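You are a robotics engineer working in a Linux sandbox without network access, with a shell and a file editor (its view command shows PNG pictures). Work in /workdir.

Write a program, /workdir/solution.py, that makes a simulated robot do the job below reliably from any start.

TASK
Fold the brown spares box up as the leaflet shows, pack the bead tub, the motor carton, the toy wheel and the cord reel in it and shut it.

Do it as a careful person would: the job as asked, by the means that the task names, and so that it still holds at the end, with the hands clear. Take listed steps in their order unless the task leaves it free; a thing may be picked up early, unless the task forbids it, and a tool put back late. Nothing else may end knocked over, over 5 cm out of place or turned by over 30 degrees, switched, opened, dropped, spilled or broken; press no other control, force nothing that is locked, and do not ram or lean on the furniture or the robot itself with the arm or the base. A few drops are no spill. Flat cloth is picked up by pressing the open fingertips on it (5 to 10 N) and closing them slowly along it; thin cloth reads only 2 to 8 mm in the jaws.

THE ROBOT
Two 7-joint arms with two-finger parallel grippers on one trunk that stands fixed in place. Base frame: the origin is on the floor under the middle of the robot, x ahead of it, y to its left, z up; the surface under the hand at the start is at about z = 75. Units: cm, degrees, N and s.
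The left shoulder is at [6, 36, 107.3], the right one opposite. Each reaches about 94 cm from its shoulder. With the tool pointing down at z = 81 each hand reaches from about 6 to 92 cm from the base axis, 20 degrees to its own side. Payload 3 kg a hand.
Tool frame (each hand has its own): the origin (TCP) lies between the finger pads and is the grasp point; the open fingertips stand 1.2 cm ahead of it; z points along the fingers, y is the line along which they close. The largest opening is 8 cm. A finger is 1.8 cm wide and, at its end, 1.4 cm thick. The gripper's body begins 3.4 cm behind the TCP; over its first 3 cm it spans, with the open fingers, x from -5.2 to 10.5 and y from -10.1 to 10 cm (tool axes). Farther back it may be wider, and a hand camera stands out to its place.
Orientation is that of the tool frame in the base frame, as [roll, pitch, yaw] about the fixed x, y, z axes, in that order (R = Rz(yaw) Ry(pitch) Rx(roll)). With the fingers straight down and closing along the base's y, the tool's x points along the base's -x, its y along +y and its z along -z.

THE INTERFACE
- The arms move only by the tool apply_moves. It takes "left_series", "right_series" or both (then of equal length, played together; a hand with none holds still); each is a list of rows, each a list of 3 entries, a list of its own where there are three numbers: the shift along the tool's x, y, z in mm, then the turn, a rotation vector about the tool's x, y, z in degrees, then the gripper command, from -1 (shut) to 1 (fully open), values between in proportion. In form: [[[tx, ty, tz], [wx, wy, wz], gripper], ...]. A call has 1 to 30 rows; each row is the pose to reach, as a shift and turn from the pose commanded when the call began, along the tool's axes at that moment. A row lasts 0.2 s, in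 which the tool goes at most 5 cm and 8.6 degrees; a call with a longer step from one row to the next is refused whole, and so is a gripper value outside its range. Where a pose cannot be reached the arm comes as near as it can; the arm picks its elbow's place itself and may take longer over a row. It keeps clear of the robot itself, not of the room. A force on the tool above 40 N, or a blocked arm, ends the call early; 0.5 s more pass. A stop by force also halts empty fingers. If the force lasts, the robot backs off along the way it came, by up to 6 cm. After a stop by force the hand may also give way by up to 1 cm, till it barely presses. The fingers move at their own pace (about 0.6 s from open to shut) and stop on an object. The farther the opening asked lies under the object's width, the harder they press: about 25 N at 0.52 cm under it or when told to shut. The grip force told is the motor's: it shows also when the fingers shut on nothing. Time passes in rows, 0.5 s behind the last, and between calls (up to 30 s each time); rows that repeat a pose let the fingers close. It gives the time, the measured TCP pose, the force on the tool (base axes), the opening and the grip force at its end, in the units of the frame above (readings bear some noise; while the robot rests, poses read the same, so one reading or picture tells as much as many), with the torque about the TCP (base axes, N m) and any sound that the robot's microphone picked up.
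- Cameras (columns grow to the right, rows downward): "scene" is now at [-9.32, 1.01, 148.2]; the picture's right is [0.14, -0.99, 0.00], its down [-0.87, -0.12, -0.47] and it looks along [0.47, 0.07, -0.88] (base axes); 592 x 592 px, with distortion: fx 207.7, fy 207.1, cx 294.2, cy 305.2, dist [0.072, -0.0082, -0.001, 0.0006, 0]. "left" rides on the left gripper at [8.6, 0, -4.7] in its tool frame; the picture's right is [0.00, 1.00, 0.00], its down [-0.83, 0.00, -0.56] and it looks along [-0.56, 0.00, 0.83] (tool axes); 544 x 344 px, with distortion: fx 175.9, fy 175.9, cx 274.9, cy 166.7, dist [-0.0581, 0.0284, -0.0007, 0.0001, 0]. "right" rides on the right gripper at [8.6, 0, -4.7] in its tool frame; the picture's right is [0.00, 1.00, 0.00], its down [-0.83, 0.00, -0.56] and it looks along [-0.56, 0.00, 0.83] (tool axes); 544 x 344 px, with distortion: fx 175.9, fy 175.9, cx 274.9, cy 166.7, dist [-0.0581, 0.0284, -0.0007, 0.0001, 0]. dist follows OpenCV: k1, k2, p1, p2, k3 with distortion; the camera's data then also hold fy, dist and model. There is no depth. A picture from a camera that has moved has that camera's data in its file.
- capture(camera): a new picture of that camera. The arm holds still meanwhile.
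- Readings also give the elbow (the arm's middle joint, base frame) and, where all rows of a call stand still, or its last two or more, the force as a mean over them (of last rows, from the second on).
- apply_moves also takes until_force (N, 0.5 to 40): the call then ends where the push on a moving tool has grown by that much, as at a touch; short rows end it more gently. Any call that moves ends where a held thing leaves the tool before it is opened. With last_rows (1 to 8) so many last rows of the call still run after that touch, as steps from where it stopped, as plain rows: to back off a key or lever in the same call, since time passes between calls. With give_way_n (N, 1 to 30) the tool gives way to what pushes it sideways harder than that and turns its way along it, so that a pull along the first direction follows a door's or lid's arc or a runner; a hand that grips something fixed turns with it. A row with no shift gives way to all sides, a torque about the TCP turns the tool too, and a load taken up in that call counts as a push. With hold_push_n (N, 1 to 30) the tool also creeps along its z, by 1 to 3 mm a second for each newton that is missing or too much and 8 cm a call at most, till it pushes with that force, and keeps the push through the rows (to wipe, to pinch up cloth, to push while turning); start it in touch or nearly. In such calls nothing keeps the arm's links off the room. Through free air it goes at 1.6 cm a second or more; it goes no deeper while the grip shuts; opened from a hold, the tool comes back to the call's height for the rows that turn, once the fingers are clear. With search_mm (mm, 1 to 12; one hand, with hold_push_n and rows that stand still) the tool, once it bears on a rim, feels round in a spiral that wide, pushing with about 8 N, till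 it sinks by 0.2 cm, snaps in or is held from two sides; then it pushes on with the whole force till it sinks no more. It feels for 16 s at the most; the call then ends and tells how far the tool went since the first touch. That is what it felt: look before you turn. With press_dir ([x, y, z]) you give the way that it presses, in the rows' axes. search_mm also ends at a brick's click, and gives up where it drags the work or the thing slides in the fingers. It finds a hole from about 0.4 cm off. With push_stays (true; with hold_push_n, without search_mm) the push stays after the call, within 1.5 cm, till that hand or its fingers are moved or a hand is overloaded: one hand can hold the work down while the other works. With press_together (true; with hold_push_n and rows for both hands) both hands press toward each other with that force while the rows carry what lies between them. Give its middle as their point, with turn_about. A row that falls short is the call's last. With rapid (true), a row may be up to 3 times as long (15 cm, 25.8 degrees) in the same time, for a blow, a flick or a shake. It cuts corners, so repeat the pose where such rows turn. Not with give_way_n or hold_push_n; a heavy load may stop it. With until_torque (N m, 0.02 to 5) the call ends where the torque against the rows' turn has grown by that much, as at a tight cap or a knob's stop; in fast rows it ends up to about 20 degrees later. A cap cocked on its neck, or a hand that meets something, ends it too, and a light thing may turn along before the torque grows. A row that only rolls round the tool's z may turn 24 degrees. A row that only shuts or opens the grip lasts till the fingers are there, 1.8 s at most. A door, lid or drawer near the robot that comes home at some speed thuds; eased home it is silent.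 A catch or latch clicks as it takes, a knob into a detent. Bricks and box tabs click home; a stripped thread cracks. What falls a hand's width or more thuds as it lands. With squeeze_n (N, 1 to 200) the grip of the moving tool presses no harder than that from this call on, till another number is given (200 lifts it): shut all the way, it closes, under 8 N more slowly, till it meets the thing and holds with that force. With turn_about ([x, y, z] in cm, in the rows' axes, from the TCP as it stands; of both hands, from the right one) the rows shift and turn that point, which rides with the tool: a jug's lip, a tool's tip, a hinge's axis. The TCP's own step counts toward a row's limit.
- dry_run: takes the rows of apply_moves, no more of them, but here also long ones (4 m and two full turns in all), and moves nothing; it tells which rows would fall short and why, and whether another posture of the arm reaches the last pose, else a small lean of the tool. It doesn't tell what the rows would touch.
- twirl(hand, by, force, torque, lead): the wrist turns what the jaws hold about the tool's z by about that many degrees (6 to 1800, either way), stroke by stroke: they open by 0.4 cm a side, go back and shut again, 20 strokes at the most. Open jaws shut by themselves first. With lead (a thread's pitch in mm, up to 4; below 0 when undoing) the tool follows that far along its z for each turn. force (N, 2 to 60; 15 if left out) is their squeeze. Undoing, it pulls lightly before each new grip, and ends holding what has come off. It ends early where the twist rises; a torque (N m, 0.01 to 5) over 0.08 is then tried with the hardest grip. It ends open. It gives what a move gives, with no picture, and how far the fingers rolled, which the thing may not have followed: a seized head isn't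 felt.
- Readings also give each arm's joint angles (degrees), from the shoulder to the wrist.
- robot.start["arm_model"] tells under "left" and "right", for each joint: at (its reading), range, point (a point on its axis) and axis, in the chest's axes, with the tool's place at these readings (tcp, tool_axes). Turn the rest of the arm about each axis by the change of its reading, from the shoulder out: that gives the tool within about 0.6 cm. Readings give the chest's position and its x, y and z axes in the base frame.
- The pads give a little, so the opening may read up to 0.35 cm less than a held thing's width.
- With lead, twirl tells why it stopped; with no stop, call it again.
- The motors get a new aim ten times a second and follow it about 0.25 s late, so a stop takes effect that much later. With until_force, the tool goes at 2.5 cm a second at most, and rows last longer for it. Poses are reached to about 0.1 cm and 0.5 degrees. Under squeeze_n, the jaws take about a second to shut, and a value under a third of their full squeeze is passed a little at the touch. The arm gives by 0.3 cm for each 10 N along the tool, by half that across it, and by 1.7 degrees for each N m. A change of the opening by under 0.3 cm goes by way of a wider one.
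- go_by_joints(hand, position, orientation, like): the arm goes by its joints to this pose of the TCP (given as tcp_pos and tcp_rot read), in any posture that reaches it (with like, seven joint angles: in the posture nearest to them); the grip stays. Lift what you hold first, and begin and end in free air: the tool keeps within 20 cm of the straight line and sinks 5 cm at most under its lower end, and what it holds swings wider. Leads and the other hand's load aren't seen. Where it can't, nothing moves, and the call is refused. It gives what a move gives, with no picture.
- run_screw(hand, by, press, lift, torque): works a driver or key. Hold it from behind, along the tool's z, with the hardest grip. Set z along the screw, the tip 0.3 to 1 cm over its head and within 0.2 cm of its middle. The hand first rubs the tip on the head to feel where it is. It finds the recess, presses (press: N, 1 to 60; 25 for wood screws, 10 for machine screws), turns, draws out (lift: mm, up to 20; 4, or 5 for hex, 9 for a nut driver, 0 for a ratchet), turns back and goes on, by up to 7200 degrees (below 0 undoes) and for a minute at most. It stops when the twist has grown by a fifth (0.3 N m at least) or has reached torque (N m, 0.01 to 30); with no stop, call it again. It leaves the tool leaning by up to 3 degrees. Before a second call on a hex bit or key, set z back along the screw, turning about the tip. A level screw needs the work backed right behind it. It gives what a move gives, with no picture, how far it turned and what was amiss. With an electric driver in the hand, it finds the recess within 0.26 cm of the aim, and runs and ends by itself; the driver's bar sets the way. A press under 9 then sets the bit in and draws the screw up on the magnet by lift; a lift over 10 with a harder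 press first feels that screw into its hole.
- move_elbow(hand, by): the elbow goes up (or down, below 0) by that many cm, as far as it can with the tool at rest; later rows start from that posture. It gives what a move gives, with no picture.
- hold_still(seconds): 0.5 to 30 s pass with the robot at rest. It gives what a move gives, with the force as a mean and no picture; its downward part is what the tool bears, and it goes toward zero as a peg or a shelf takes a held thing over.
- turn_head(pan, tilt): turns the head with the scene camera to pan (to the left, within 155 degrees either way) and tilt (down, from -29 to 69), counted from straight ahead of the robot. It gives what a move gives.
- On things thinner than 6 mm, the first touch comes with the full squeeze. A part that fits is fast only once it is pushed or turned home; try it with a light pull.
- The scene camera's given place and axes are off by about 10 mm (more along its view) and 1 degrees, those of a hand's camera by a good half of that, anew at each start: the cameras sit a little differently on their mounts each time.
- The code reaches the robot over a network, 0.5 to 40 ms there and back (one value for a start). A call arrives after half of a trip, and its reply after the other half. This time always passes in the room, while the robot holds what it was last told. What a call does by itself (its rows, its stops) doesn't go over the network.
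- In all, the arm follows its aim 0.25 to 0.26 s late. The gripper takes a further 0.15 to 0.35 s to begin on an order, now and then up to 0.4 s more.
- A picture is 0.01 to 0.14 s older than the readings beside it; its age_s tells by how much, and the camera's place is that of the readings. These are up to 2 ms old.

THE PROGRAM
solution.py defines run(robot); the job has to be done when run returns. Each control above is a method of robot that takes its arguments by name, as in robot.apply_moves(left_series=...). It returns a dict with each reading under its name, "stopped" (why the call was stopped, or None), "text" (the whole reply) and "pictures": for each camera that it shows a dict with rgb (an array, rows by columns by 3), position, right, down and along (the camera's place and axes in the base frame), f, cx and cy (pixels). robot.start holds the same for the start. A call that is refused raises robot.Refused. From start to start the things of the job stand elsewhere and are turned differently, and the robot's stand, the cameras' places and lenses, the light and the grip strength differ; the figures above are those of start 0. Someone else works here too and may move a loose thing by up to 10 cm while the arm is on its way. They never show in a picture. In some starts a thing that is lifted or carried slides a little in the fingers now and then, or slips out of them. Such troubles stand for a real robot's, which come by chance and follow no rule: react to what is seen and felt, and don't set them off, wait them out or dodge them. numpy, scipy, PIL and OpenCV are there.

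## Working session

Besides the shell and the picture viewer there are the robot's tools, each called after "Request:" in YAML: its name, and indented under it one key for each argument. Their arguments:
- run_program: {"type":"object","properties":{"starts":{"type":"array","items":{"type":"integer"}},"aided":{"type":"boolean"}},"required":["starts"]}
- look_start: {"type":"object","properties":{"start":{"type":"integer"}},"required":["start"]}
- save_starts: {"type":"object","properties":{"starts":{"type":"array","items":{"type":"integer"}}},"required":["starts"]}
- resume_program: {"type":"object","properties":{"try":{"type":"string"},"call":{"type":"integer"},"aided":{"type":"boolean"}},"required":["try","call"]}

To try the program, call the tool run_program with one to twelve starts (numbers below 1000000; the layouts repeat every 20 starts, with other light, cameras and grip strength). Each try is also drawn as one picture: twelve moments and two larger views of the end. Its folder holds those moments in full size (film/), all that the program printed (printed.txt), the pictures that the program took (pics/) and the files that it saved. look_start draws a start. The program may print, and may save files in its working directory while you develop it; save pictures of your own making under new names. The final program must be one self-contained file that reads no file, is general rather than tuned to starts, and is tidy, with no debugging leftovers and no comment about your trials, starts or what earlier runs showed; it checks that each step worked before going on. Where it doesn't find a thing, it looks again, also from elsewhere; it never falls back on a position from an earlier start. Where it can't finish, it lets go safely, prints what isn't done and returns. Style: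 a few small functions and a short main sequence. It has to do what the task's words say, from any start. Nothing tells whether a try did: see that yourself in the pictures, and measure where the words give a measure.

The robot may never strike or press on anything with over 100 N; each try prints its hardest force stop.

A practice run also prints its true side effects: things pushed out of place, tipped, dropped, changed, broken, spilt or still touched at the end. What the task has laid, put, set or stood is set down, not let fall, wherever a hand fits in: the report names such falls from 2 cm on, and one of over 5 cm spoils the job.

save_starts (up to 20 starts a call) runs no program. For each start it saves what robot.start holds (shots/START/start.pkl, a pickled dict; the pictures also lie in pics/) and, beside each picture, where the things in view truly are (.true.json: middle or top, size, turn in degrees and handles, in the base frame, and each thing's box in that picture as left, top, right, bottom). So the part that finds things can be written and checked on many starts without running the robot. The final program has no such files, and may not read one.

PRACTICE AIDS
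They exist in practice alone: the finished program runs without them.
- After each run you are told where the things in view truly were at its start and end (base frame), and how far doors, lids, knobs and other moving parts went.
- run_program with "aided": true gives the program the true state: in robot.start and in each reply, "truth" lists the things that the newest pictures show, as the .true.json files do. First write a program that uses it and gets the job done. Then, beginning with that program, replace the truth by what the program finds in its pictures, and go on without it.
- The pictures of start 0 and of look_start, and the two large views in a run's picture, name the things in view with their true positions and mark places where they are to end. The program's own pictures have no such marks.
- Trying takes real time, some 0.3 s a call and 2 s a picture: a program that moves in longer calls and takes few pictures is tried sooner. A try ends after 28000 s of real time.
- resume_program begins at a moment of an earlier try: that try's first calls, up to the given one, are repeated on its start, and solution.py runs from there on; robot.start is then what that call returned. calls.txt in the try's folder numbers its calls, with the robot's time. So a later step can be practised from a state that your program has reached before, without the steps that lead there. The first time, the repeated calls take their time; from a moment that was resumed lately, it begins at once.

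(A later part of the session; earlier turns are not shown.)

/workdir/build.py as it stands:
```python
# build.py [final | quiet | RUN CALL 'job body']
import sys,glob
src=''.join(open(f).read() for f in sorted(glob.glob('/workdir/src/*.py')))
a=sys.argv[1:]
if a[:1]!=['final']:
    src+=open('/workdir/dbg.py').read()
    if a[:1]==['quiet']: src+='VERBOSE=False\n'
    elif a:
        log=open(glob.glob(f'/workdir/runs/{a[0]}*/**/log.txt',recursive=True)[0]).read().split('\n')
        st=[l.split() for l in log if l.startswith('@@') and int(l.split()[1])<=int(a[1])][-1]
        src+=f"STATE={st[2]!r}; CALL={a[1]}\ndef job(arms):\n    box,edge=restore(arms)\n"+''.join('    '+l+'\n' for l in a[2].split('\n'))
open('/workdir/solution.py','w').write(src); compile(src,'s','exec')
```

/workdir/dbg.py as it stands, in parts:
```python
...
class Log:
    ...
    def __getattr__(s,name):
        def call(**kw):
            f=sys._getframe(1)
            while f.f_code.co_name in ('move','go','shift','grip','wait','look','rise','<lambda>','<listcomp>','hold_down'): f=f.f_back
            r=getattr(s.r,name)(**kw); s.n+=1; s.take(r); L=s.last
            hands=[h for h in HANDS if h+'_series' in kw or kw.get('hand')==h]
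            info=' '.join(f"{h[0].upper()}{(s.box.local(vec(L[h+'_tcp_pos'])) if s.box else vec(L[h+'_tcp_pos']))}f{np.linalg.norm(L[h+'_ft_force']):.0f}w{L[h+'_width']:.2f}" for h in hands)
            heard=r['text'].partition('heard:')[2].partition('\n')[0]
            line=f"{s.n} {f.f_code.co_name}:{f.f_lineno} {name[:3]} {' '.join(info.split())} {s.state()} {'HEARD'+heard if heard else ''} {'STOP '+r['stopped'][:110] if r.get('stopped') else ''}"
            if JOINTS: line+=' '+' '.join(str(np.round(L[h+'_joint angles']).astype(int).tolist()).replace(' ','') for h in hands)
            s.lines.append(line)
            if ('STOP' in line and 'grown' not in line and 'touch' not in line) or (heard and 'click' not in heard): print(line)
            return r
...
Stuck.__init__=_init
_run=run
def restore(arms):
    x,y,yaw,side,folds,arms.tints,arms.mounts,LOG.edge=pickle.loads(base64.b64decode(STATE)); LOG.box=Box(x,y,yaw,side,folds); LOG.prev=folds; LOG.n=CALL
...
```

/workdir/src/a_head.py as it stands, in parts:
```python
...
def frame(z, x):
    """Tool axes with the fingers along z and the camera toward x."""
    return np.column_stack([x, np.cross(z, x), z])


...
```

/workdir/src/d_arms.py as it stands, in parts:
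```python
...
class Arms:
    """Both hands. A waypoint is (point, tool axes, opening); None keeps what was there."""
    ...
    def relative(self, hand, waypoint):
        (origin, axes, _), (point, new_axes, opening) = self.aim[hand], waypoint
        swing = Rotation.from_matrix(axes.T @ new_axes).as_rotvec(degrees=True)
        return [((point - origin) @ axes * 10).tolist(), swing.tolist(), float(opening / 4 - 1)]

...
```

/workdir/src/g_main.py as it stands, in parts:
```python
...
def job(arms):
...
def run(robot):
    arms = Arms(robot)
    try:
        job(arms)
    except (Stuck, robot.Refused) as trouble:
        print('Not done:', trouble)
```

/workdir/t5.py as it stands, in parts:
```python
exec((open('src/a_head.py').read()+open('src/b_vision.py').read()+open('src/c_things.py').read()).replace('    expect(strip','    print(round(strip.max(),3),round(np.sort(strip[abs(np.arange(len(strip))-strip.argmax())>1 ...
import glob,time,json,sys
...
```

```bash
cd /workdir; ls runs/059_start39; grep -v '^@@' runs/059_start39/log.txt | cut -c1-210 | sed -n '16,36p;74,110p'
```

```text
calls.txt
film
film.png
log.txt
pics
printed.txt
solution.py
## 15 edge 25.4 [43.   5.  -1.5] e[-0.  -0.1  0.5] sh0.98 
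16 overlook:461 app L[ 5.8 -10.8 32.8]f1w7.99 R[ 4.7 23. 32.9]f1w8.00    [30,-32,2,148,1,63,-54] [39,-34,-8,149,-5,64,-51]
17 station:435 app L[ 14.2 -18.6 36.8]f1w7.99 R[12.6 29.3 37. ]f1w8.00    [28,-57,-1,158,-1,79,-57] [36,-56,-7,157,-6,80,-51]
18 station:439 go_ L[ 14.1 -18.6 36.9]f0w7.99    [25,-57,2,157,1,79,26]
19 station:439 go_ R[12.8 29.4 37. ]f1w8.00    [25,-56,2,157,1,79,26]
20 overlook:464 cap     
21 overlook:464 cap     
## spot bead tub [36.2 36.6  0. ] err [-0.25 -0.27 -5.  ]
## spot motor carton [48.5 29.5 26.6] err [-0.79 -0.34  1.56]
## spot toy wheel [ 60.8 -29.7   0. ] err [-0.67  0.25 68.  ]
## spot cord reel [ 35.8 -34.9  90. ] err [ -0.02   0.28 -59.  ]
22 pick_up:893 app L[ 14.1 -18.6 36.9]f1w7.99    [25,-56,2,157,1,79,26]
23 pick_up:894 app L[ 1.7 -31.8 16.1]f1w7.99    [14,-15,-18,162,-8,32,5]
24 pick_up:895 cap     
## spot bead tub [36.5 36.8 90. ] err [ 0.05 -0.12 85.  ]
25 pick_up:902 app L[ 7.4 -31.5 5.1]f1w6.79    [17,4,-15,172,11,5,-9]
26 pick_up:903 app L[ 7.5 -31.7 2.2]f1w6.79    [3,12,2,169,23,-1,-18]
27 pick_up:904 app L[ 7.5 -31.7 2.2]f1w4.36    [2,12,2,169,23,-1,-18]
28 set_down:918 app L[ 7.7 -42.8 3.1]f1w4.36 tub=[36.4,48.0,77.2],0   [-12,11,-5,166,18,3,-34]
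29 set_down:921 app L[ 7.8 -42.8 2.2]f1w4.36 tub=[36.3,48.0,76.3],0  STOP stopped in row 4 (left hand): the force on the tool changed by as much as was asked; the commanded pose now li [-15,13,-2,166,19,1,-36]
30 set_down:922 app L[ 7.8 -42.8 2.2]f1w5.48    [-15,13,-2,166,19,1,-36]
65 station:439 go_ R[ 1.4 24.1 26. ]f1w7.96    [17,-24,9,152,4,51,23]
66 overlook:464 cap     
67 overlook:464 cap     
## 67 at [43.   5.  -1.5] e[-0.  -0.1  0.5] sh0.98 
68 lay_at_edge:548 app L[16.4 3.7 15.2]f1w8.01 R[-16.4 3.8 15.3]f1w7.96    [21,-9,40,156,11,31,50] [23,29,12,104,-8,47,41]
69 lay_at_edge:549 app L[16.5 3.9 2.2]f1w8.01 R[-16.3 4. 2.1]f1w7.96    [31,20,20,152,-38,11,86] [26,43,9,104,-11,34,43]
70 lay_at_edge:550 app L[16.2 4. 1.4]f1w8.01 R[-16. 4. 1.4]f1w7.96    [32,22,18,150,-39,11,87] [26,44,9,104,-12,34,44]
71 lay_at_edge:551 app L[14.8 4. 1.4]f1w8.01 R[-14.8 4. 1.4]f1w7.96 box=[43.0,5.1,75.2],178,0   [31,23,19,149,-38,11,85] [26,42,9,106,-12,32,44]
72 lay_at_edge:553 app L[15.8 3.9 1.4]f2w8.01 R[-13.9 3.9 1.4]f1w7.98 box=[42.0,5.0,75.2],179,0   [32,22,18,150,-39,11,86] [27,42,9,108,-12,31,45]
73 lay_at_edge:553 app L[16.7 3.8 1.4]f3w8.01 R[-12.9 3.7 1.4]f3w7.98 box=[41.1,5.2,75.2],179,0   [33,22,18,151,-39,10,88] [27,41,9,109,-12,30,46]
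74 lay_at_edge:553 app L[17.7 3.7 1.5]f2w8.01 R[-12. 3.5 1.4]f2w7.97 box=[40.1,5.4,75.2],180,0   [35,21,17,152,-40,10,89] [28,40,9,111,-12,30,46]
75 lay_at_edge:553 app L[18.6 3.6 1.5]f1w8.01 R[-11.1 3.3 1.4]f1w7.98 box=[39.2,5.5,75.2],180,0   [36,21,17,153,-40,9,91] [28,39,9,112,-12,29,47]
76 lay_at_edge:553 app L[19.5 3.7 1.4]f1w8.01 R[-10.1 3.1 1.4]f1w7.96 box=[38.3,5.5,75.2],-179,0   [38,20,16,154,-41,8,93] [29,39,9,114,-12,28,47]
77 lay_at_edge:553 app L[20.5 3.6 1.4]f2w8.01 R[-9.2 3. 1.5]f1w7.98 box=[37.3,5.5,75.2],-179,0   [40,20,15,154,-41,8,95] [29,38,9,115,-12,28,48]
78 lay_at_edge:553 app L[21.4 3.6 1.4]f2w8.01 R[-8.3 2.8 1.4]f2w7.98 box=[36.3,5.7,75.2],-179,0   [41,20,15,155,-42,7,96] [30,37,9,116,-13,27,49]
79 lay_at_edge:554 app L[22.5 3.7 1.4]f1w8.01 R[-9.2 2.8 1.4]f1w7.96    [43,20,14,156,-42,7,98] [30,38,9,115,-12,28,48]
80 overlook:461 app L[22.4 3.5 22.1]f1w8.01 R[-9.1 3. 22. ]f0w7.96    [29,-29,41,158,25,48,49] [26,15,14,115,-5,50,43]
81 station:435 app L[ 9.1 -13.1 26. ]f1w8.01 R[ 8.3 23.3 26. ]f1w7.96    [16,-36,17,161,13,54,22] [24,-36,9,162,7,53,27]
82 station:439 go_ L[ 9.1 -12.7 26. ]f1w8.01    [32,-34,1,161,0,53,32]
83 station:439 go_ R[ 8.2 23.2 26.1]f1w7.96    [32,-34,1,161,0,53,32]
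84 overlook:464 cap     
85 overlook:464 cap     
## 85 at [36.3  5.6  1.4] e[ 0.  -0.1  0.4] sh0.83 
86 raise_near_side:566 app L[-10.8 0. 9.3]f1w8.01 R[16.9 1.9 7.6]f1w7.96    [23,18,12,133,-2,34,-142] [60,9,9,152,-52,20,-63]
87 raise_near_side:568 app R[14.6 2.1 -0.9]f1w7.96 box=[36.4,5.7,75.2],-179,0   [67,27,-3,142,-74,13,-44]
88 raise_near_side:569 app L[-10.8 0.1 2.3]f1w8.01    [24,28,11,131,-5,25,-140]
89 raise_near_side:569 app L[-10.9 0.1 1.6]f16w8.01    [24,30,10,130,-6,24,-140]
90 raise_near_side:570 app R[12.6 2. 9.5]f5w7.94 BW=7 LS=23 RS=5 box=[37.3,5.7,78.7],-179,24   [58,7,7,151,-46,21,-74]
!! the right arm did not reach its pose
```

```bash
cd /workdir; python3 - <<'E'
s=open('dbg.py').read()
s=s.replace("_run=run\n","""_arr=Arms.check_arrival
def check_arrival(self,hand,exact):
    want=self.aim[hand]
    try: _arr(self,hand,exact)
    except Stuck:
        print('  short',want[0]-self.aim[hand][0],np.degrees(Rotation.from_matrix(want[1].T@self.aim[hand][1]).magnitude()).round(),LOG.lines[-2],[l for l in self.readings['text'].split('\\n') if not l.startswith(('left','right','chest','head','t:'))])
        print('  ',LOG.r.dry_run(**{hand+'_series':[[[0,0,0],[0,0,0],1]]})['text'][:0], self.readings['left_elbow'],self.readings['right_elbow']); raise
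Arms.check_arrival=check_arrival
_run=run
""").replace("LOG.r.dry_run(**{hand+'_series':[[[0,0,0],[0,0,0],1]]})['text'][:0], ","")
s=s.replace("'grown' not in line and 'touch' not in line","'as was asked' not in line")
open('dbg.py','w').write(s)
E
python3 build.py 059 85 'box = locate(arms, raise_near_side(arms, box), side=1, ear=1)'
```

```text
(no output)
```

Request:
resume_program:
  try: "059_start39"
  call: 85
  aided: true

```text
start 39: the program ran to its end; ended at 116 s after 5 calls; force stops 0; side effects: spares right side is still touched; spares left side is still touched; picture: runs/060_start39/film.png
truly, at the start (base frame, cm): brown spares box middle [43.0, 5.1, 75.1], turned 178.0 degrees; bead tub middle [36.4, 36.9, 76.3], turned -175.0 degrees; brown spares box inside top [43.0, 4.9, 75.3], turned 178.0 degrees; motor carton middle [49.3, 29.8, 76.3], turned 25.0 degrees; toy wheel middle [61.5, -30.0, 76.0], turned -68.0 degrees; cord reel middle [35.8, -35.2, 76.3], turned -31.0 degrees; brown spares box left lid wing middle [52.6, -16.7, 75.1], turned to 0.0 degrees (shut 90.0, open 0.0); brown spares box left back ear middle [54.0, -6.0, 75.1], turned to 0.0 degrees (shut 90.0, open 0.0); brown spares box lid middle [42.4, -16.1, 75.1], turned to 0.0 degrees (shut 90.0, open 0.0); brown spares box inner wall middle [43.4, 21.8, 75.1], turned to -0.0 degrees (shut 90.0, open 0.0); brown spares box wall top middle [43.3, 18.9, 75.1], turned to -0.0 degrees (shut 90.0, open 0.0); brown spares box back wall middle [42.7, -5.8, 75.1], turned to -0.0 degrees (shut 90.0, open 0.0); brown spares box left front ear middle [54.5, 15.5, 75.1], turned to -0.0 degrees (shut 90.0, open 0.0); brown spares box front wall middle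 [43.3, 15.9, 75.1], turned to -0.0 degrees (shut 90.0, open 0.0); brown spares box lid flap middle [42.1, -25.9, 75.1], turned to 0.0 degrees (shut 90.0, open 0.0); brown spares box left side middle [54.3, 4.8, 75.1], turned to -0.0 degrees (shut 90.0, open 0.0)
truly, at the end (base frame, cm): brown spares box middle [37.2, 5.7, 78.6], turned -179.0 degrees; bead tub middle [36.3, 48.0, 76.3], turned -175.0 degrees; brown spares box inside top [37.3, 5.5, 78.8], turned -179.0 degrees; motor carton middle [48.1, 48.0, 76.3], turned 0.0 degrees; toy wheel middle [56.6, -47.9, 76.0], turned -68.0 degrees; cord reel middle [36.4, -47.9, 76.3], turned -30.0 degrees; brown spares box left side middle [47.8, 5.9, 75.2], turned to 22.9 degrees (shut 90.0, open 0.0); brown spares box right side middle [27.0, 5.4, 83.4], turned to 6.1 degrees (shut 90.0, open 0.0); brown spares box right back ear middle [27.2, -5.3, 83.4], turned to 0.0 degrees (shut 90.0, open 0.0); brown spares box left back ear middle [48.1, -4.8, 75.2], turned to 0.3 degrees (shut 90.0, open 0.0); brown spares box left front ear middle [47.6, 16.7, 75.2], turned to 0.1 degrees (shut 90.0, open 0.0); brown spares box right front ear middle [26.8, 16.2, 83.4], turned to 0.1 degrees (shut 90.0, open 0.0); brown spares box back wall middle [37.6, -5.1, 78.9], turned to 6.6 degrees (shut 90.0, open 0.0); brown spares box front wall middle [37.0, 16.5, 78.6], turned to 0.1 degrees (shut 90.0, open 0.0); brown spares box wall top middle [36.9, 19.5, 78.6], turned to 0.0 degrees (shut 90.0, open 0.0); brown spares box inner wall middle [36.9, 22.4, 78.6], turned to -0.0 degrees (shut 90.0, open 0.0)
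truly, parts that move: brown spares box left lid wing turns from 90 (shut) to 0 (open) degrees: 0 at the start, 0 to 0 on the way, 0 at the end; brown spares box left back ear turns from 90 (shut) to 0 (open) degrees: 0 at the start, 0 to 0.3 on the way, 0.3 at the end; brown spares box lid turns from 90 (shut) to 0 (open) degrees: 0 at the start, 0 to 0.2 on the way, 0.2 at the end; brown spares box inner wall turns from 90 (shut) to 0 (open) degrees: -0 at the start, -0 to -0 on the way, -0 at the end; brown spares box wall top turns from 90 (shut) to 0 (open) degrees: -0 at the start, -0 to -0 on the way, 0 at the end; brown spares box back wall turns from 90 (shut) to 0 (open) degrees: -0 at the start, -0.3 to 6.6 on the way, 6.6 at the end; brown spares box left front ear turns from 90 (shut) to 0 (open) degrees: -0 at the start, -0 to 0.1 on the way, 0.1 at the end; brown spares box front wall turns from 90 (shut) to 0 (open) degrees: -0 at the start, -0 to 0.1 on the way, 0.1 at the end
90 !! the right arm did not reach its pose
  short [4.2 0.2 5.6] 0.0 90 raise_near_side:570 app R[12.6 2.1 9.6]f9w7.97 BW=7 LS=23 RS=6 box=[37.2,5.7,78.6],-179,23   [57,7,7,151,-46,21,-74] []
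   [26.07, 25.43, 130.76] [11.6, -25.47, 137.72]
Not done: the right arm did not reach its pose
```

View /workdir/runs/059_start39/film.png

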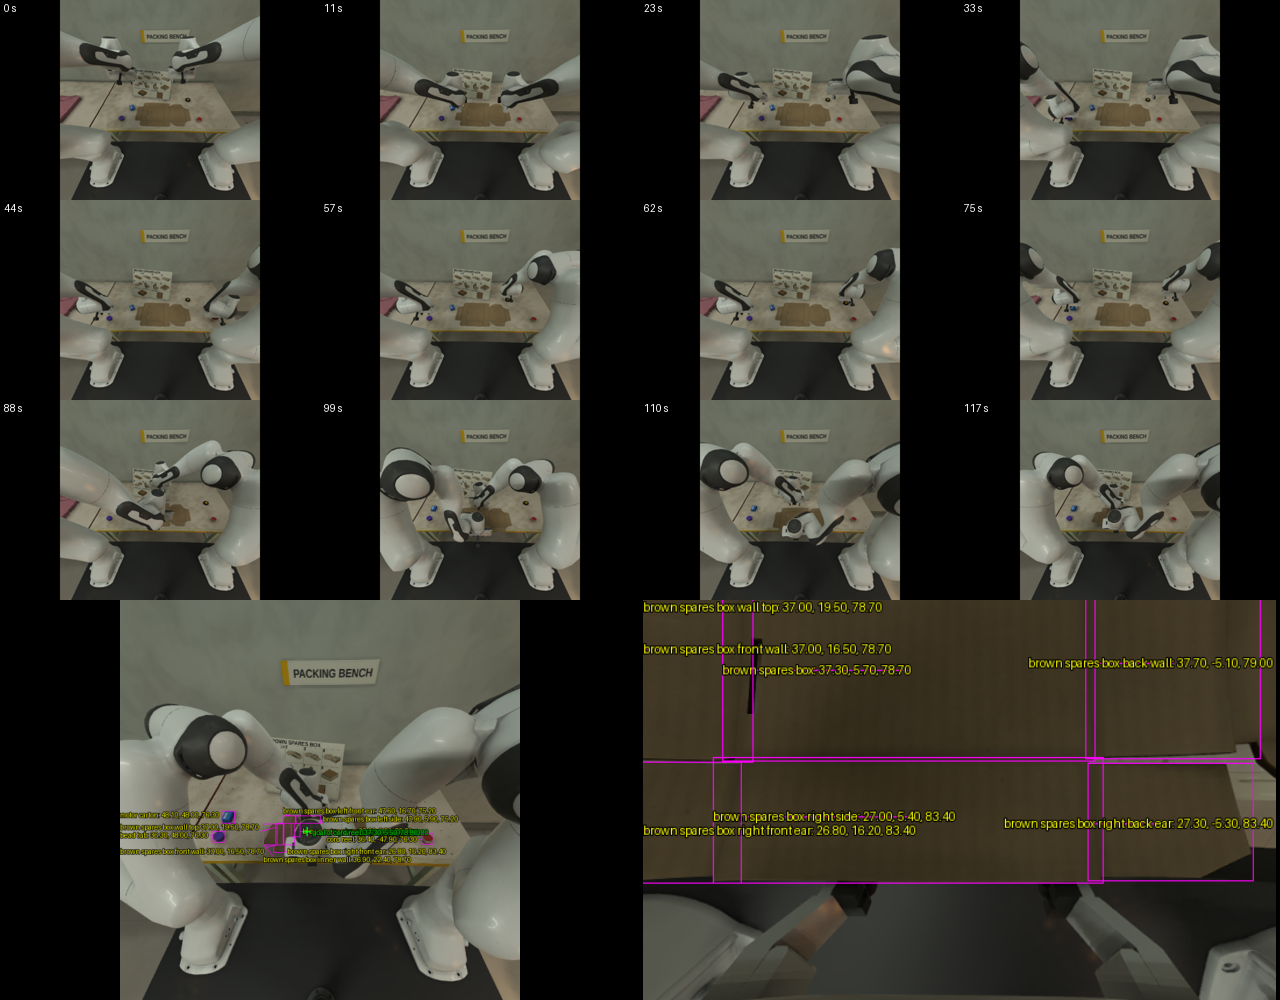

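```bash
cd /workdir; tail -8 runs/060_start39/calls.txt; python3 - <<'E'
s=open('dbg.py').read()
s=s.replace("""        print('  ',self.readings['left_elbow'],self.readings['right_elbow']); raise""","""        LOG.r.apply_moves(**{hand+'_series':[[[0,0,0],[0,0,0],self.aim[hand][2]/4-1]]}) if 0 else 0
        print('  ',LOG.r.dry_run(**{hand+'_series':[[[0,0,0],[0,0,0],1],[[0,0,.1],[0,0,0],1]]})['text'],LOG.r.dry_run(**{hand+'_series':[self.relative(hand,want)]})['text'],self.readings['left_elbow'],self.readings['right_elbow']); raise""")
open('dbg.py','w').write(s)
E
python3 build.py 059 85 'box = locate(arms, raise_near_side(arms, box), side=1, ear=1)'; grep -n "ready\|T58" runs/03[0-7]*/printed.txt | tail -5 | cut -c1-300
```

```text
83 104.2 s go_by_joints
84 104.2 s capture
85 104.3 s capture
86 109.2 s apply_moves
87 111.3 s apply_moves
88 112.6 s apply_moves
89 113.7 s apply_moves
90 116.4 s apply_moves
runs/036_start19/printed.txt:1:4 T ready F[-10.7 -0.  1.6][ 6. -5. 19.] L[14.7 2. -0.8][0. 0. 0.] box[36.0,4.8,75.1],-179,0 23.9
runs/036_start19/printed.txt:2:7 T58 F[-10.8 -0.  1.7][ 3. -4. 20.] L[ 8.5 2. 15.2][3. 1. 0.] BW=14 LS=41 RS=6 box[38.3,4.8,81.0],-179,42 28.6
runs/037_start19/printed.txt:1:4 T ready F[-10.7 -0.  1.6][ 6. -5. 19.] L[14.7 2. -0.8][0. 0. 0.] box[36.0,4.8,75.1],-179,0 23.9
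runs/037_start19/printed.txt:2:7 T58 F[-10.8 -0.  1.7][ 4. -3. 18.] L[ 8.5 2. 15.2][ 3. 0. -0.] BW=14 LS=41 RS=6 box[38.3,4.8,81.0],-179,42 28.6
runs/037_start19/printed.txt:9:21 far ready F[-15.7 -0.1  1.4][ 1. -1. -0.] L[10.3 3.  1.5][0. 1. 1.] LS=13 RBE=-12 RFE=-12 RS=87 box[36.3,4.7,75.1],-179,0 76.8 [20.1, 35.8, 12.4, 117.9, -3.7, 35.5, 34.9] [108.7, 30.1, -43.6, 150.6, -36.8, -1.2, 106.5]
```

Request:
resume_program:
  try: "059_start39"
  call: 85
  aided: true

```text
start 39: the program ran to its end; ended at 116 s after 7 calls; force stops 0; side effects: spares right side is still touched; spares left side is still touched; picture: runs/061_start39/film.png
truly, at the start (base frame, cm): brown spares box middle [43.0, 5.1, 75.1], turned 178.0 degrees; bead tub middle [36.4, 36.9, 76.3], turned -175.0 degrees; brown spares box inside top [43.0, 4.9, 75.3], turned 178.0 degrees; motor carton middle [49.3, 29.8, 76.3], turned 25.0 degrees; toy wheel middle [61.5, -30.0, 76.0], turned -68.0 degrees; cord reel middle [35.8, -35.2, 76.3], turned -31.0 degrees; brown spares box left lid wing middle [52.6, -16.7, 75.1], turned to 0.0 degrees (shut 90.0, open 0.0); brown spares box left back ear middle [54.0, -6.0, 75.1], turned to 0.0 degrees (shut 90.0, open 0.0); brown spares box lid middle [42.4, -16.1, 75.1], turned to 0.0 degrees (shut 90.0, open 0.0); brown spares box inner wall middle [43.4, 21.8, 75.1], turned to -0.0 degrees (shut 90.0, open 0.0); brown spares box wall top middle [43.3, 18.9, 75.1], turned to -0.0 degrees (shut 90.0, open 0.0); brown spares box back wall middle [42.7, -5.8, 75.1], turned to -0.0 degrees (shut 90.0, open 0.0); brown spares box left front ear middle [54.5, 15.5, 75.1], turned to -0.0 degrees (shut 90.0, open 0.0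); brown spares box front wall middle [43.3, 15.9, 75.1], turned to -0.0 degrees (shut 90.0, open 0.0); brown spares box lid flap middle [42.1, -25.9, 75.1], turned to 0.0 degrees (shut 90.0, open 0.0); brown spares box left side middle [54.3, 4.8, 75.1], turned to -0.0 degrees (shut 90.0, open 0.0)
truly, at the end (base frame, cm): brown spares box middle [37.3, 5.7, 78.7], turned -179.0 degrees; bead tub middle [36.3, 48.0, 76.3], turned -175.0 degrees; brown spares box inside top [37.3, 5.6, 78.8], turned -179.0 degrees; motor carton middle [48.1, 48.0, 76.3], turned 0.0 degrees; toy wheel middle [56.6, -47.9, 76.0], turned -68.0 degrees; cord reel middle [36.4, -47.9, 76.3], turned -30.0 degrees; brown spares box left side middle [47.9, 6.0, 75.2], turned to 23.1 degrees (shut 90.0, open 0.0); brown spares box right side middle [27.0, 5.5, 83.4], turned to 5.6 degrees (shut 90.0, open 0.0); brown spares box right back ear middle [27.3, -5.3, 83.4], turned to 0.0 degrees (shut 90.0, open 0.0); brown spares box left back ear middle [48.1, -4.8, 75.2], turned to 0.3 degrees (shut 90.0, open 0.0); brown spares box left front ear middle [47.6, 16.7, 75.2], turned to 0.2 degrees (shut 90.0, open 0.0); brown spares box right front ear middle [26.8, 16.2, 83.4], turned to 0.1 degrees (shut 90.0, open 0.0); brown spares box back wall middle [37.6, -5.1, 78.9], turned to 6.7 degrees (shut 90.0, open 0.0); brown spares box front wall middle [37.0, 16.5, 78.7], turned to 0.1 degrees (shut 90.0, open 0.0); brown spares box wall top middle [37.0, 19.5, 78.7], turned to 0.0 degrees (shut 90.0, open 0.0); brown spares box right lid wing middle [29.1, -15.8, 84.5], turned to 0.0 degrees (shut 90.0, open 0.0)
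truly, parts that move: brown spares box left lid wing turns from 90 (shut) to 0 (open) degrees: 0 at the start, 0 to 0 on the way, 0 at the end; brown spares box left back ear turns from 90 (shut) to 0 (open) degrees: 0 at the start, 0 to 0.3 on the way, 0.3 at the end; brown spares box lid turns from 90 (shut) to 0 (open) degrees: 0 at the start, 0 to 0.2 on the way, 0.2 at the end; brown spares box inner wall turns from 90 (shut) to 0 (open) degrees: -0 at the start, -0 to -0 on the way, 0 at the end; brown spares box wall top turns from 90 (shut) to 0 (open) degrees: -0 at the start, -0 to -0 on the way, 0 at the end; brown spares box back wall turns from 90 (shut) to 0 (open) degrees: -0 at the start, -0.2 to 6.7 on the way, 6.7 at the end; brown spares box left front ear turns from 90 (shut) to 0 (open) degrees: -0 at the start, -0 to 0.2 on the way, 0.2 at the end; brown spares box front wall turns from 90 (shut) to 0 (open) degrees: -0 at the start, -0 to 0.1 on the way, 0.1 at the end
90 !! the right arm did not reach its pose
  short [4.2 0.2 5.6] 0.0 90 raise_near_side:570 app R[12.6 2.1 9.6]f8w7.99 BW=7 LS=23 RS=6 box=[37.3,5.7,78.7],-179,24   [58,7,7,151,-45,21,-75] []
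   every row is in reach right hand would fall short: row 1 (row 1: the arm would meet the other arm; short by 7.0 cm and 0.0 degrees; no clear posture reaches the last pose from here; it does with the tool turned by [21.0, -21.0, 6.0] degrees about the base axes) [26.13, 25.49, 130.62] [11.66, -25.43, 137.68]
Not done: the right arm did not reach its pose
```

```bash
cd /workdir; python3 - <<'E'
s=open('src/a_head.py').read()
s=s.replace('''    return np.column_stack([x, np.cross(z, x), z])''','''    y = np.cross(z, x) / np.linalg.norm(np.cross(z, x))
    return np.column_stack([np.cross(y, z), y, z])''')
open('src/a_head.py','w').write(s)
E
cat > rest.py <<'E'
# rest.py RUN CALL FROM [TO]: resume with the job's lines from the one containing FROM
import sys,subprocess
L=[l[4:] for l in open('/workdir/src/g_main.py').read().split('def job(arms):\n')[1].split('\n\n')[0].split('\n')]
i=[k for k,l in enumerate(L) if sys.argv[3] in l][0]; j=[k for k,l in enumerate(L) if sys.argv[4] in l and k>=i][0]+1 if len(sys.argv)>4 else None
subprocess.run(['python3','/workdir/build.py',sys.argv[1],sys.argv[2],'\n'.join(L[i:j])])
E
python3 rest.py 059 85 raise_near_side
```

```text
(no output)
```

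Request:
resume_program:
  try: "059_start39"
  call: 85
  aided: true

```text
start 39: the program ran to its end; ended at 521 s after 177 calls; force stops 0; side effects: spares right dust is still touched; spares left dust is still touched; picture: runs/062_start39/film.png
truly, at the start (base frame, cm): brown spares box middle [43.0, 5.1, 75.1], turned 178.0 degrees; bead tub middle [36.4, 36.9, 76.3], turned -175.0 degrees; brown spares box inside top [43.0, 4.9, 75.3], turned 178.0 degrees; motor carton middle [49.3, 29.8, 76.3], turned 25.0 degrees; toy wheel middle [61.5, -30.0, 76.0], turned -68.0 degrees; cord reel middle [35.8, -35.2, 76.3], turned -31.0 degrees; brown spares box left lid wing middle [52.6, -16.7, 75.1], turned to 0.0 degrees (shut 90.0, open 0.0); brown spares box left back ear middle [54.0, -6.0, 75.1], turned to 0.0 degrees (shut 90.0, open 0.0); brown spares box lid middle [42.4, -16.1, 75.1], turned to 0.0 degrees (shut 90.0, open 0.0); brown spares box inner wall middle [43.4, 21.8, 75.1], turned to -0.0 degrees (shut 90.0, open 0.0); brown spares box wall top middle [43.3, 18.9, 75.1], turned to -0.0 degrees (shut 90.0, open 0.0); brown spares box back wall middle [42.7, -5.8, 75.1], turned to -0.0 degrees (shut 90.0, open 0.0); brown spares box left front ear middle [54.5, 15.5, 75.1], turned to -0.0 degrees (shut 90.0, open 0.0); brown spares box front wall middle [43.3, 15.9, 75.1], turned to -0.0 degrees (shut 90.0, open 0.0); brown spares box lid flap middle [42.1, -25.9, 75.1], turned to 0.0 degrees (shut 90.0, open 0.0); brown spares box left side middle [54.3, 4.8, 75.1], turned to -0.0 degrees (shut 90.0, open 0.0)
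truly, at the end (base frame, cm): brown spares box middle [34.5, 1.4, 75.4], turned -97.0 degrees; bead tub middle [36.3, 48.0, 76.3], turned -175.0 degrees; brown spares box inside top [34.7, 1.4, 75.5], turned -97.0 degrees; motor carton middle [48.1, 48.0, 76.3], turned 0.0 degrees; toy wheel middle [56.6, -47.9, 76.0], turned -68.0 degrees; cord reel middle [36.4, -47.9, 76.3], turned -30.0 degrees; brown spares box left lid wing middle [47.9, 9.5, 87.7], turned to 57.2 degrees (shut 90.0, open 0.0); brown spares box right lid wing middle [46.0, -9.4, 87.9], turned to 44.2 degrees (shut 90.0, open 0.0); brown spares box lid middle [48.3, 0.0, 87.0], turned to 13.2 degrees (shut 90.0, open 0.0); brown spares box lid flap middle [49.9, 0.0, 96.0], turned to 52.1 degrees (shut 90.0, open 0.0); brown spares box left back ear middle [43.0, 6.3, 78.0], turned to 88.6 degrees (shut 90.0, open 0.0); brown spares box right back ear middle [41.7, -5.2, 78.2], turned to 87.9 degrees (shut 90.0, open 0.0); brown spares box back wall middle [44.1, 0.4, 77.6], turned to 55.5 degrees (shut 90.0, open 0.0); brown spares box left side middle [35.5, 10.1, 77.9], turned to 88.8 degrees (shut 90.0, open 0.0); brown spares box right side middle [33.5, -7.2, 78.2], turned to 88.8 degrees (shut 90.0, open 0.0); leaflet middle [73.6, 10.3, 88.3], turned -100.0 degrees
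truly, parts that move: brown spares box left lid wing turns from 90 (shut) to 0 (open) degrees: 0 at the start, 0 to 57.2 on the way, 57.2 at the end; brown spares box left back ear turns from 90 (shut) to 0 (open) degrees: 0 at the start, -12 to 151.2 on the way, 88.6 at the end; brown spares box lid turns from 90 (shut) to 0 (open) degrees: 0 at the start, -1.1 to 21.8 on the way, 13.2 at the end; brown spares box inner wall turns from 90 (shut) to 0 (open) degrees: -0 at the start, -0.9 to 125.7 on the way, 105.5 at the end; brown spares box wall top turns from 90 (shut) to 0 (open) degrees: -0 at the start, -0.2 to 80.5 on the way, 73.4 at the end; brown spares box back wall turns from 90 (shut) to 0 (open) degrees: -0 at the start, -1.2 to 55.5 on the way, 55.5 at the end; brown spares box left front ear turns from 90 (shut) to 0 (open) degrees: -0 at the start, -11.8 to 151.5 on the way, 89.6 at the end; brown spares box front wall turns from 90 (shut) to 0 (open) degrees: -0 at the start, -0.3 to 90.5 on the way, 89.7 at the end
105 at [36.7  5.5  2.4] e[-0.  -0.   0.4] sh0.85 RS87/86 RFE-12/-12 RBE-11/-12 LS13/12
119 at [43.8  5.6  2.7] e[ 0.  -0.1 -0.3] sh0.95 LS83/84
142 at [43.9  5.7  2.7] e[-0.1 -0.  -0.3] sh0.95 RFE88/87 LFE90/89
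165 at [44.   5.6  2.5] e[-0.  -0.1  0.5] sh0.96 RBE88/88 LBE89/88
181 at [43.9  5.6  2.6] e[ 0.  -0.  -0.4] sh0.94 FW42/40
205 at [43.9  5.4  2.8] e[ 0.  -0.1 -0.2] sh1.01 FW89/90 WT80/79 IW100/100
223 at [44.1  5.3  3.1] e[ 0.1 -0.1  0.1] sh0.99 BW41/-0
238 at [44.1  5.2  3.2] e[ 0.1 -0.   0.2] sh0.99 BW32/-0 FL52/52
250 at [35.4 -0.2 90.1] e[ 0.  -0.1  0.1] sh0.75 WT80/73 IW100/106
257 fold_wings:791 app R[ 8.2 20.2 10.4]f2w0.28 LW=45 RW=96 box=[35.2,-0.3,75.2],-90,0  STOP stopped in row 19 (right hand): the held thing left the tool; the commanded pose is now the measured one [104,57,-61,130,77,13,-10]
260 !! the right arm did not reach its pose
  short [ 6.3 -0.  -3. ] 24.0 260 fold_wings:792 app L[-9.5 13.5 15.2]f7w0.31 R[ 9.2 11.7 15.6]f7w0.29 BW=56 LID=13 LW=57 box=[34.5,1.4,75.3],-97,1   [84,12,-54,153,164,55,-150] [-44,17,68,155,164,53,-178] []
   every row is in reach every row is in reach [13.54, 25.14, 137.19] [19.9, -38.77, 136.53]
Not done: the right arm did not reach its pose
```

```bash
cd /workdir; grep -v '^@@' runs/062_start39/log.txt | cut -c1-230 | grep -v "overlook\|station" | sed -n '1,200p' | sed 's/ app / /; s/STOP stopped in/STOP/' | awk 'NR<12 || NR>62'
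```

```text
86 raise_near_side:567 L[-10.8 0.1 9.4]f1w7.99 R[17.1 2.1 7.6]f1w7.96 BW=-0 FL=0 FW=0 IW=0 LBE=0 LFE=0 LID=0 LS=-0 LW=0 RBE=0 RFE=0 RS=-0 RW=0 WT=0 box=[36.3,5.7,75.2],-179,0 carton=[48.1,48.0,76.3],0 reel=[36.4,-47.9,76.3],0 
87 raise_near_side:569 R[14.8 2.2 -0.9]f1w7.96    [68,27,4,142,-91,31,-23]
88 raise_near_side:570 L[-10.8 0.2 2.3]f1w7.99    [22,30,13,128,-1,31,-145]
89 raise_near_side:570 L[-10.9 0.1 1.6]f17w7.98 box=[36.4,5.7,75.2],-179,0   [23,30,11,128,0,31,-145]
90 raise_near_side:571 R[ 8.7 2.2 15. ]f2w7.96 BW=13 LS=40 RS=6 box=[38.6,5.7,80.9],-178,41   [60,0,4,150,-64,31,-60]
91 raise_near_side:572 R[15.1 2.1 -1. ]f0w7.95 BW=1 LS=8 RS=1 box=[36.5,5.6,76.3],-178,8   [68,27,4,142,-90,31,-23]
92 raise_near_side:573 L[-10.8 0.2 4.9]f1w7.99 LS=12 box=[36.3,5.6,75.1],-178,0   [22,26,12,129,1,34,-146]
93 raise_near_side:574 L[-6.2 0.1 2.3]f1w7.99    [23,26,14,135,0,28,-143]
94 raise_near_side:574 L[-6.3 0. 1.6]f17w7.99    [24,27,14,135,0,27,-142]
95 raise_near_side:575 R[10.8 2. 4.6]f5w7.95 RS=73 box=[36.8,5.6,75.2],-178,0   [64,18,2,144,-84,29,-36]
96 raise_near_side:576 R[7.1 1.9 3.2]f8w7.94 RBE=-4 RFE=-4 RS=137 box=[36.8,5.6,75.1],-178,0   [61,22,0,140,-89,27,-35]
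168 raise_front:633 R[8.6 2.1 2.7]f0w0.27 RS=90 box=[44.0,5.7,75.2],-177,0   [34,26,16,137,-22,19,-24]
169 raise_front:635 R[8.7 2.1 8.8]f1w0.27 RS=73 box=[43.6,5.6,78.8],-177,17   [28,16,23,139,-14,26,-30]
170 raise_front:636 L[ 0.9 -19.5 1.8]f1w0.01    [-3,20,11,150,85,34,18]
171 raise_front:637 L[ 1. -19.2 3.1]f2w0.01 R[8.6 2.1 2.7]f3w0.27 FW=13 IW=6 RS=91 WT=6 box=[44.0,5.6,75.4],-178,1   [-2,17,11,151,84,34,20] [33,26,16,137,-22,19,-23]
172 raise_front:638 L[ 1. -9.7 10.4]f2w0.01 FW=85 box=[44.0,5.6,75.1],-178,0   [6,5,18,152,84,32,39]
173 raise_front:639 L[ 0.9 -18.3 5. ]f1w0.01 FW=40 IW=1 WT=1 box=[43.9,5.6,75.1],-178,0   [-1,13,12,152,82,35,24]
174 raise_front:640 L[ 1. -22.5 5. ]f1w0.01    [-5,12,8,154,76,38,23]
175 raise_front:641 R[8.7 2.1 2.5]f1w4.54 RS=87 box=[43.9,5.6,75.1],-177,0   [34,26,16,137,-22,19,-23]
## 181 at [43.9  5.6  2.6] e[ 0.  -0.  -0.4] sh0.94 FW42/40
182 crease_inner_wall:662 L[ -0.1 -16.1 6.9]f1w3.03 R[ 0. 21.4 11.8]f1w8.00    [18,9,2,153,72,24,-45] [27,4,0,151,36,23,-98]
183 crease_inner_wall:664 R[-0. 21.5 2.2]f1w8.00    [24,22,6,145,58,13,-119]
184 crease_inner_wall:664 R[-0.1 21.4 1.7]f15w8.00 box=[43.9,5.6,75.2],-177,0   [24,23,7,144,59,12,-120]
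185 crease_inner_wall:665 L[ 0. -12. 8.5]f1w3.03 FW=56   [22,8,5,152,70,23,-38]
186 crease_inner_wall:666 L[ 0.1 -12. 8.6]f1w0.25 FW=65 IW=-1   [22,8,5,152,70,23,-38]
187 crease_inner_wall:668 L[ -0.1 -10.7 6.2]f4w0.25 FW=38 IW=84 WT=12 box=[44.0,5.6,75.1],-178,0   [62,26,-23,131,-26,59,62]
188 crease_inner_wall:670 hol     
189 crease_inner_wall:671 L[ -0. -12.7 7.3]f2w0.25 FW=42 IW=46 WT=1   [38,9,-11,153,10,17,20]
190 crease_inner_wall:672 L[ -0. -12.7 7.3]f1w4.26 FW=40 box=[44.0,5.6,75.2],-178,0   [38,9,-11,154,10,17,20]
191 crease_inner_wall:673 L[ -0.1 -12.8 12.1]f1w4.26    [39,0,-14,154,2,25,25]
192 roll_front:692 L[ 0.1 -19. 7.4]f1w4.26    [37,7,-20,155,66,24,-42]
193 roll_front:693 L[-0.1 -7.6 6.3]f3w4.29 FW=90 IW=86 LFE=90 RFE=90 WT=10 box=[44.0,5.6,75.1],-178,0   [47,15,-13,146,74,21,-34]
194 roll_front:693 L[-0.1 -7.5 4.2]f18w1.69 IW=126 WT=34   [65,21,-28,146,37,18,6]
195 roll_front:694 R[-0. 21.5 4.3]f1w8.00 IW=124 WT=43   [26,18,4,147,53,15,-114]
196 roll_front:696 L[-0.1 -7.9 3.3]f6w1.25 IW=122 WT=50 box=[44.0,5.7,75.1],-178,0   [64,22,-26,145,38,17,5]
197 roll_front:697 L[-0.2 -7.8 2.3]f30w1.05 IW=100 WT=80 box=[44.1,5.5,75.1],-177,0 HEARD click, click  [72,27,-33,144,31,20,14]
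198 roll_front:698 L[ 0.1 -7.8 2.7]f1w0.96 BW=-1 box=[43.9,5.5,75.6],-177,0   [63,23,-24,145,39,16,5]
199 roll_front:699 L[ 0.1 -7.8 2.7]f1w3.05 box=[43.9,5.5,75.2],-177,0   [63,23,-24,145,39,16,5]
## 205 at [43.9  5.4  2.8] e[ 0.  -0.1 -0.2] sh1.01 FW89/90 WT80/79 IW100/100
206 raise_back:721 R[-0.1 35.6 1.8]f1w0.00    [-6,22,5,144,68,39,22]
207 grasp_front_wall:711 L[ 0. -7.8 3.5]f1w3.47    [14,20,13,147,-18,15,48]
208 grasp_front_wall:712 L[ 0. -7.8 3.5]f1w0.92 IW=102 box=[43.9,5.4,75.2],-177,0   [14,20,13,147,-18,15,48]
209 raise_back:723 L[-0. -8.5 3.5]f1w0.93 WT=78 box=[43.9,5.6,77.0],-177,12   [-10,23,32,152,-7,4,30]
210 raise_back:724 R[-0.1 31.5 1.8]f1w0.00 box=[43.9,5.6,76.9],-177,12   [-3,22,8,144,73,37,23]
211 raise_back:725 L[-0.1 -7.8 3.5]f2w0.92 R[-0. 33. 2.3]f2w0.00 LID=5 box=[44.0,5.4,75.2],-177,0   [17,20,11,147,-16,14,46] [-4,21,7,145,70,38,24]
212 raise_back:726 R[ 0. 2.6 22.4]f1w0.00 FL=3 LID=22 box=[44.0,5.4,75.3],-177,1   [16,2,27,137,64,31,76]
213 raise_back:727 hol  box=[44.0,5.4,75.2],-177,1   
214 raise_back:728 R[ 0. 28.9 12.9]f0w0.00 FL=1 LID=8 box=[44.0,5.4,75.2],-177,0   [0,2,8,151,63,44,42]
215 raise_back:729 R[-0.1 32.8 16.1]f1w0.00    [-3,-4,4,151,55,49,45]
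216 raise_back:730 R[-0. 34. 27.2]f1w5.95    [1,-22,10,149,4,53,4]
217 raise_back:731 L[-0.1 -7.8 3.4]f1w3.00 box=[44.0,5.4,75.1],-177,0   [16,20,12,147,-16,14,46]
## 223 at [44.1  5.3  3.1] e[ 0.1 -0.1  0.1] sh0.99 BW41/-0
224 grasp_front_wall:711 L[-0. -7.7 3.5]f2w3.52    [14,20,14,146,-18,15,48]
225 grasp_front_wall:712 L[-0. -7.7 3.5]f1w0.93 box=[44.0,5.2,75.2],-177,0   [14,20,14,146,-18,15,48]
226 fold_flap:750 R[-0. 24.2 18.2]f1w7.98 IW=104   [9,-6,16,148,-8,41,28]
227 fold_flap:751 R[ 0.1 28.8 12.7]f1w7.98 LID=6   [8,-1,9,154,23,26,-7]
228 fold_flap:752 R[-0.1 25.4 13.6]f7w0.55 FL=32 LID=15 WT=76 box=[44.0,5.3,75.2],-177,0   [11,-1,11,153,22,26,-2]
229 fold_flap:754 R[-0. 23.7 13. ]f4w0.26 FL=104 box=[44.0,5.2,75.2],-177,0   [26,20,15,128,-45,80,67]
230 fold_flap:755 R[ 0. 24.2 14.5]f5w0.26 FL=55 LID=11   [12,0,12,149,-10,34,30]
231 fold_flap:756 L[-0. -7.7 3.5]f1w3.01 R[-0. 24.3 14.5]f1w2.97 FL=52 LID=8 box=[44.0,5.2,75.1],-177,0   [14,20,14,146,-18,15,48] [12,-1,12,149,-10,34,29]
232 fold_flap:757 R[-0.2 23.3 22.9]f1w2.97    [14,-11,13,145,-4,48,26]
## 238 at [44.1  5.2  3.2] e[ 0.1 -0.   0.2] sh0.99 BW32/-0 FL52/52
241 grasp_front_wall:711 L[-0.1 -7.8 4.2]f1w3.55 BW=32   [13,19,15,147,-18,16,48]
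242 grasp_front_wall:712 L[-0.1 -7.8 4.2]f0w0.93 IW=106 box=[44.0,5.2,75.2],-177,0   [13,19,15,147,-18,16,48]
243 turn_box:765 L[16.7 4.3 4.2]f1w0.93 WT=74 box=[35.5,-0.2,75.2],-90,0   [107,22,-39,148,45,20,116]
244 turn_box:768 L[16.8 4.3 4.2]f0w3.01 box=[35.4,-0.1,75.1],-90,0   [107,22,-39,148,45,20,117]
## 250 at [35.4 -0.2 90.1] e[ 0.  -0.1  0.1] sh0.75 WT80/73 IW100/106
254 fold_wings:785 L[-11.5 18.3 12.4]f1w8.00 R[11.8 18.3 12.4]f1w7.96    [15,15,6,142,143,46,-141] [6,16,14,142,141,46,-143]
255 fold_wings:786 L[-11.7 22.2 7.9]f2w8.00 R[11.6 22.1 8. ]f1w7.96 box=[35.4,-0.1,75.2],-90,0   [13,26,8,129,122,35,-110] [5,26,16,129,120,32,-112]
256 fold_wings:787 L[-9.6 20.5 10. ]f8w0.55 R[ 9.7 20.5 10.1]f7w0.55 BW=30 LID=5 LW=38 RW=34 box=[35.2,-0.2,75.3],-91,1   [15,22,10,131,124,32,-109] [6,22,18,131,122,30,-111]
257 fold_wings:791 R[ 8.2 20.2 10.4]f2w0.28 LW=45 RW=96 box=[35.2,-0.3,75.2],-90,0  STOP row 19 (right hand): the held thing left the tool; the commanded pose is now the measured one [104,57,-61,130,77,13,-10]
258 fold_wings:791 R[ 9.4 20.4 10.2]f5w0.28 RW=45 box=[35.2,0.1,75.2],-91,0   [86,41,-62,136,132,61,-87]
259 fold_wings:791 L[-9.6 20.5 10.2]f5w0.26    [96,57,-71,138,137,72,-77]
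260 fold_wings:792 L[-9.5 13.5 15.2]f7w0.31 R[ 9.2 11.7 15.6]f7w0.29 BW=56 LID=13 LW=57 box=[34.5,1.4,75.3],-97,1   [84,12,-54,153,164,55,-150] [-44,17,68,155,164,53,-178]
!! the right arm did not reach its pose
```

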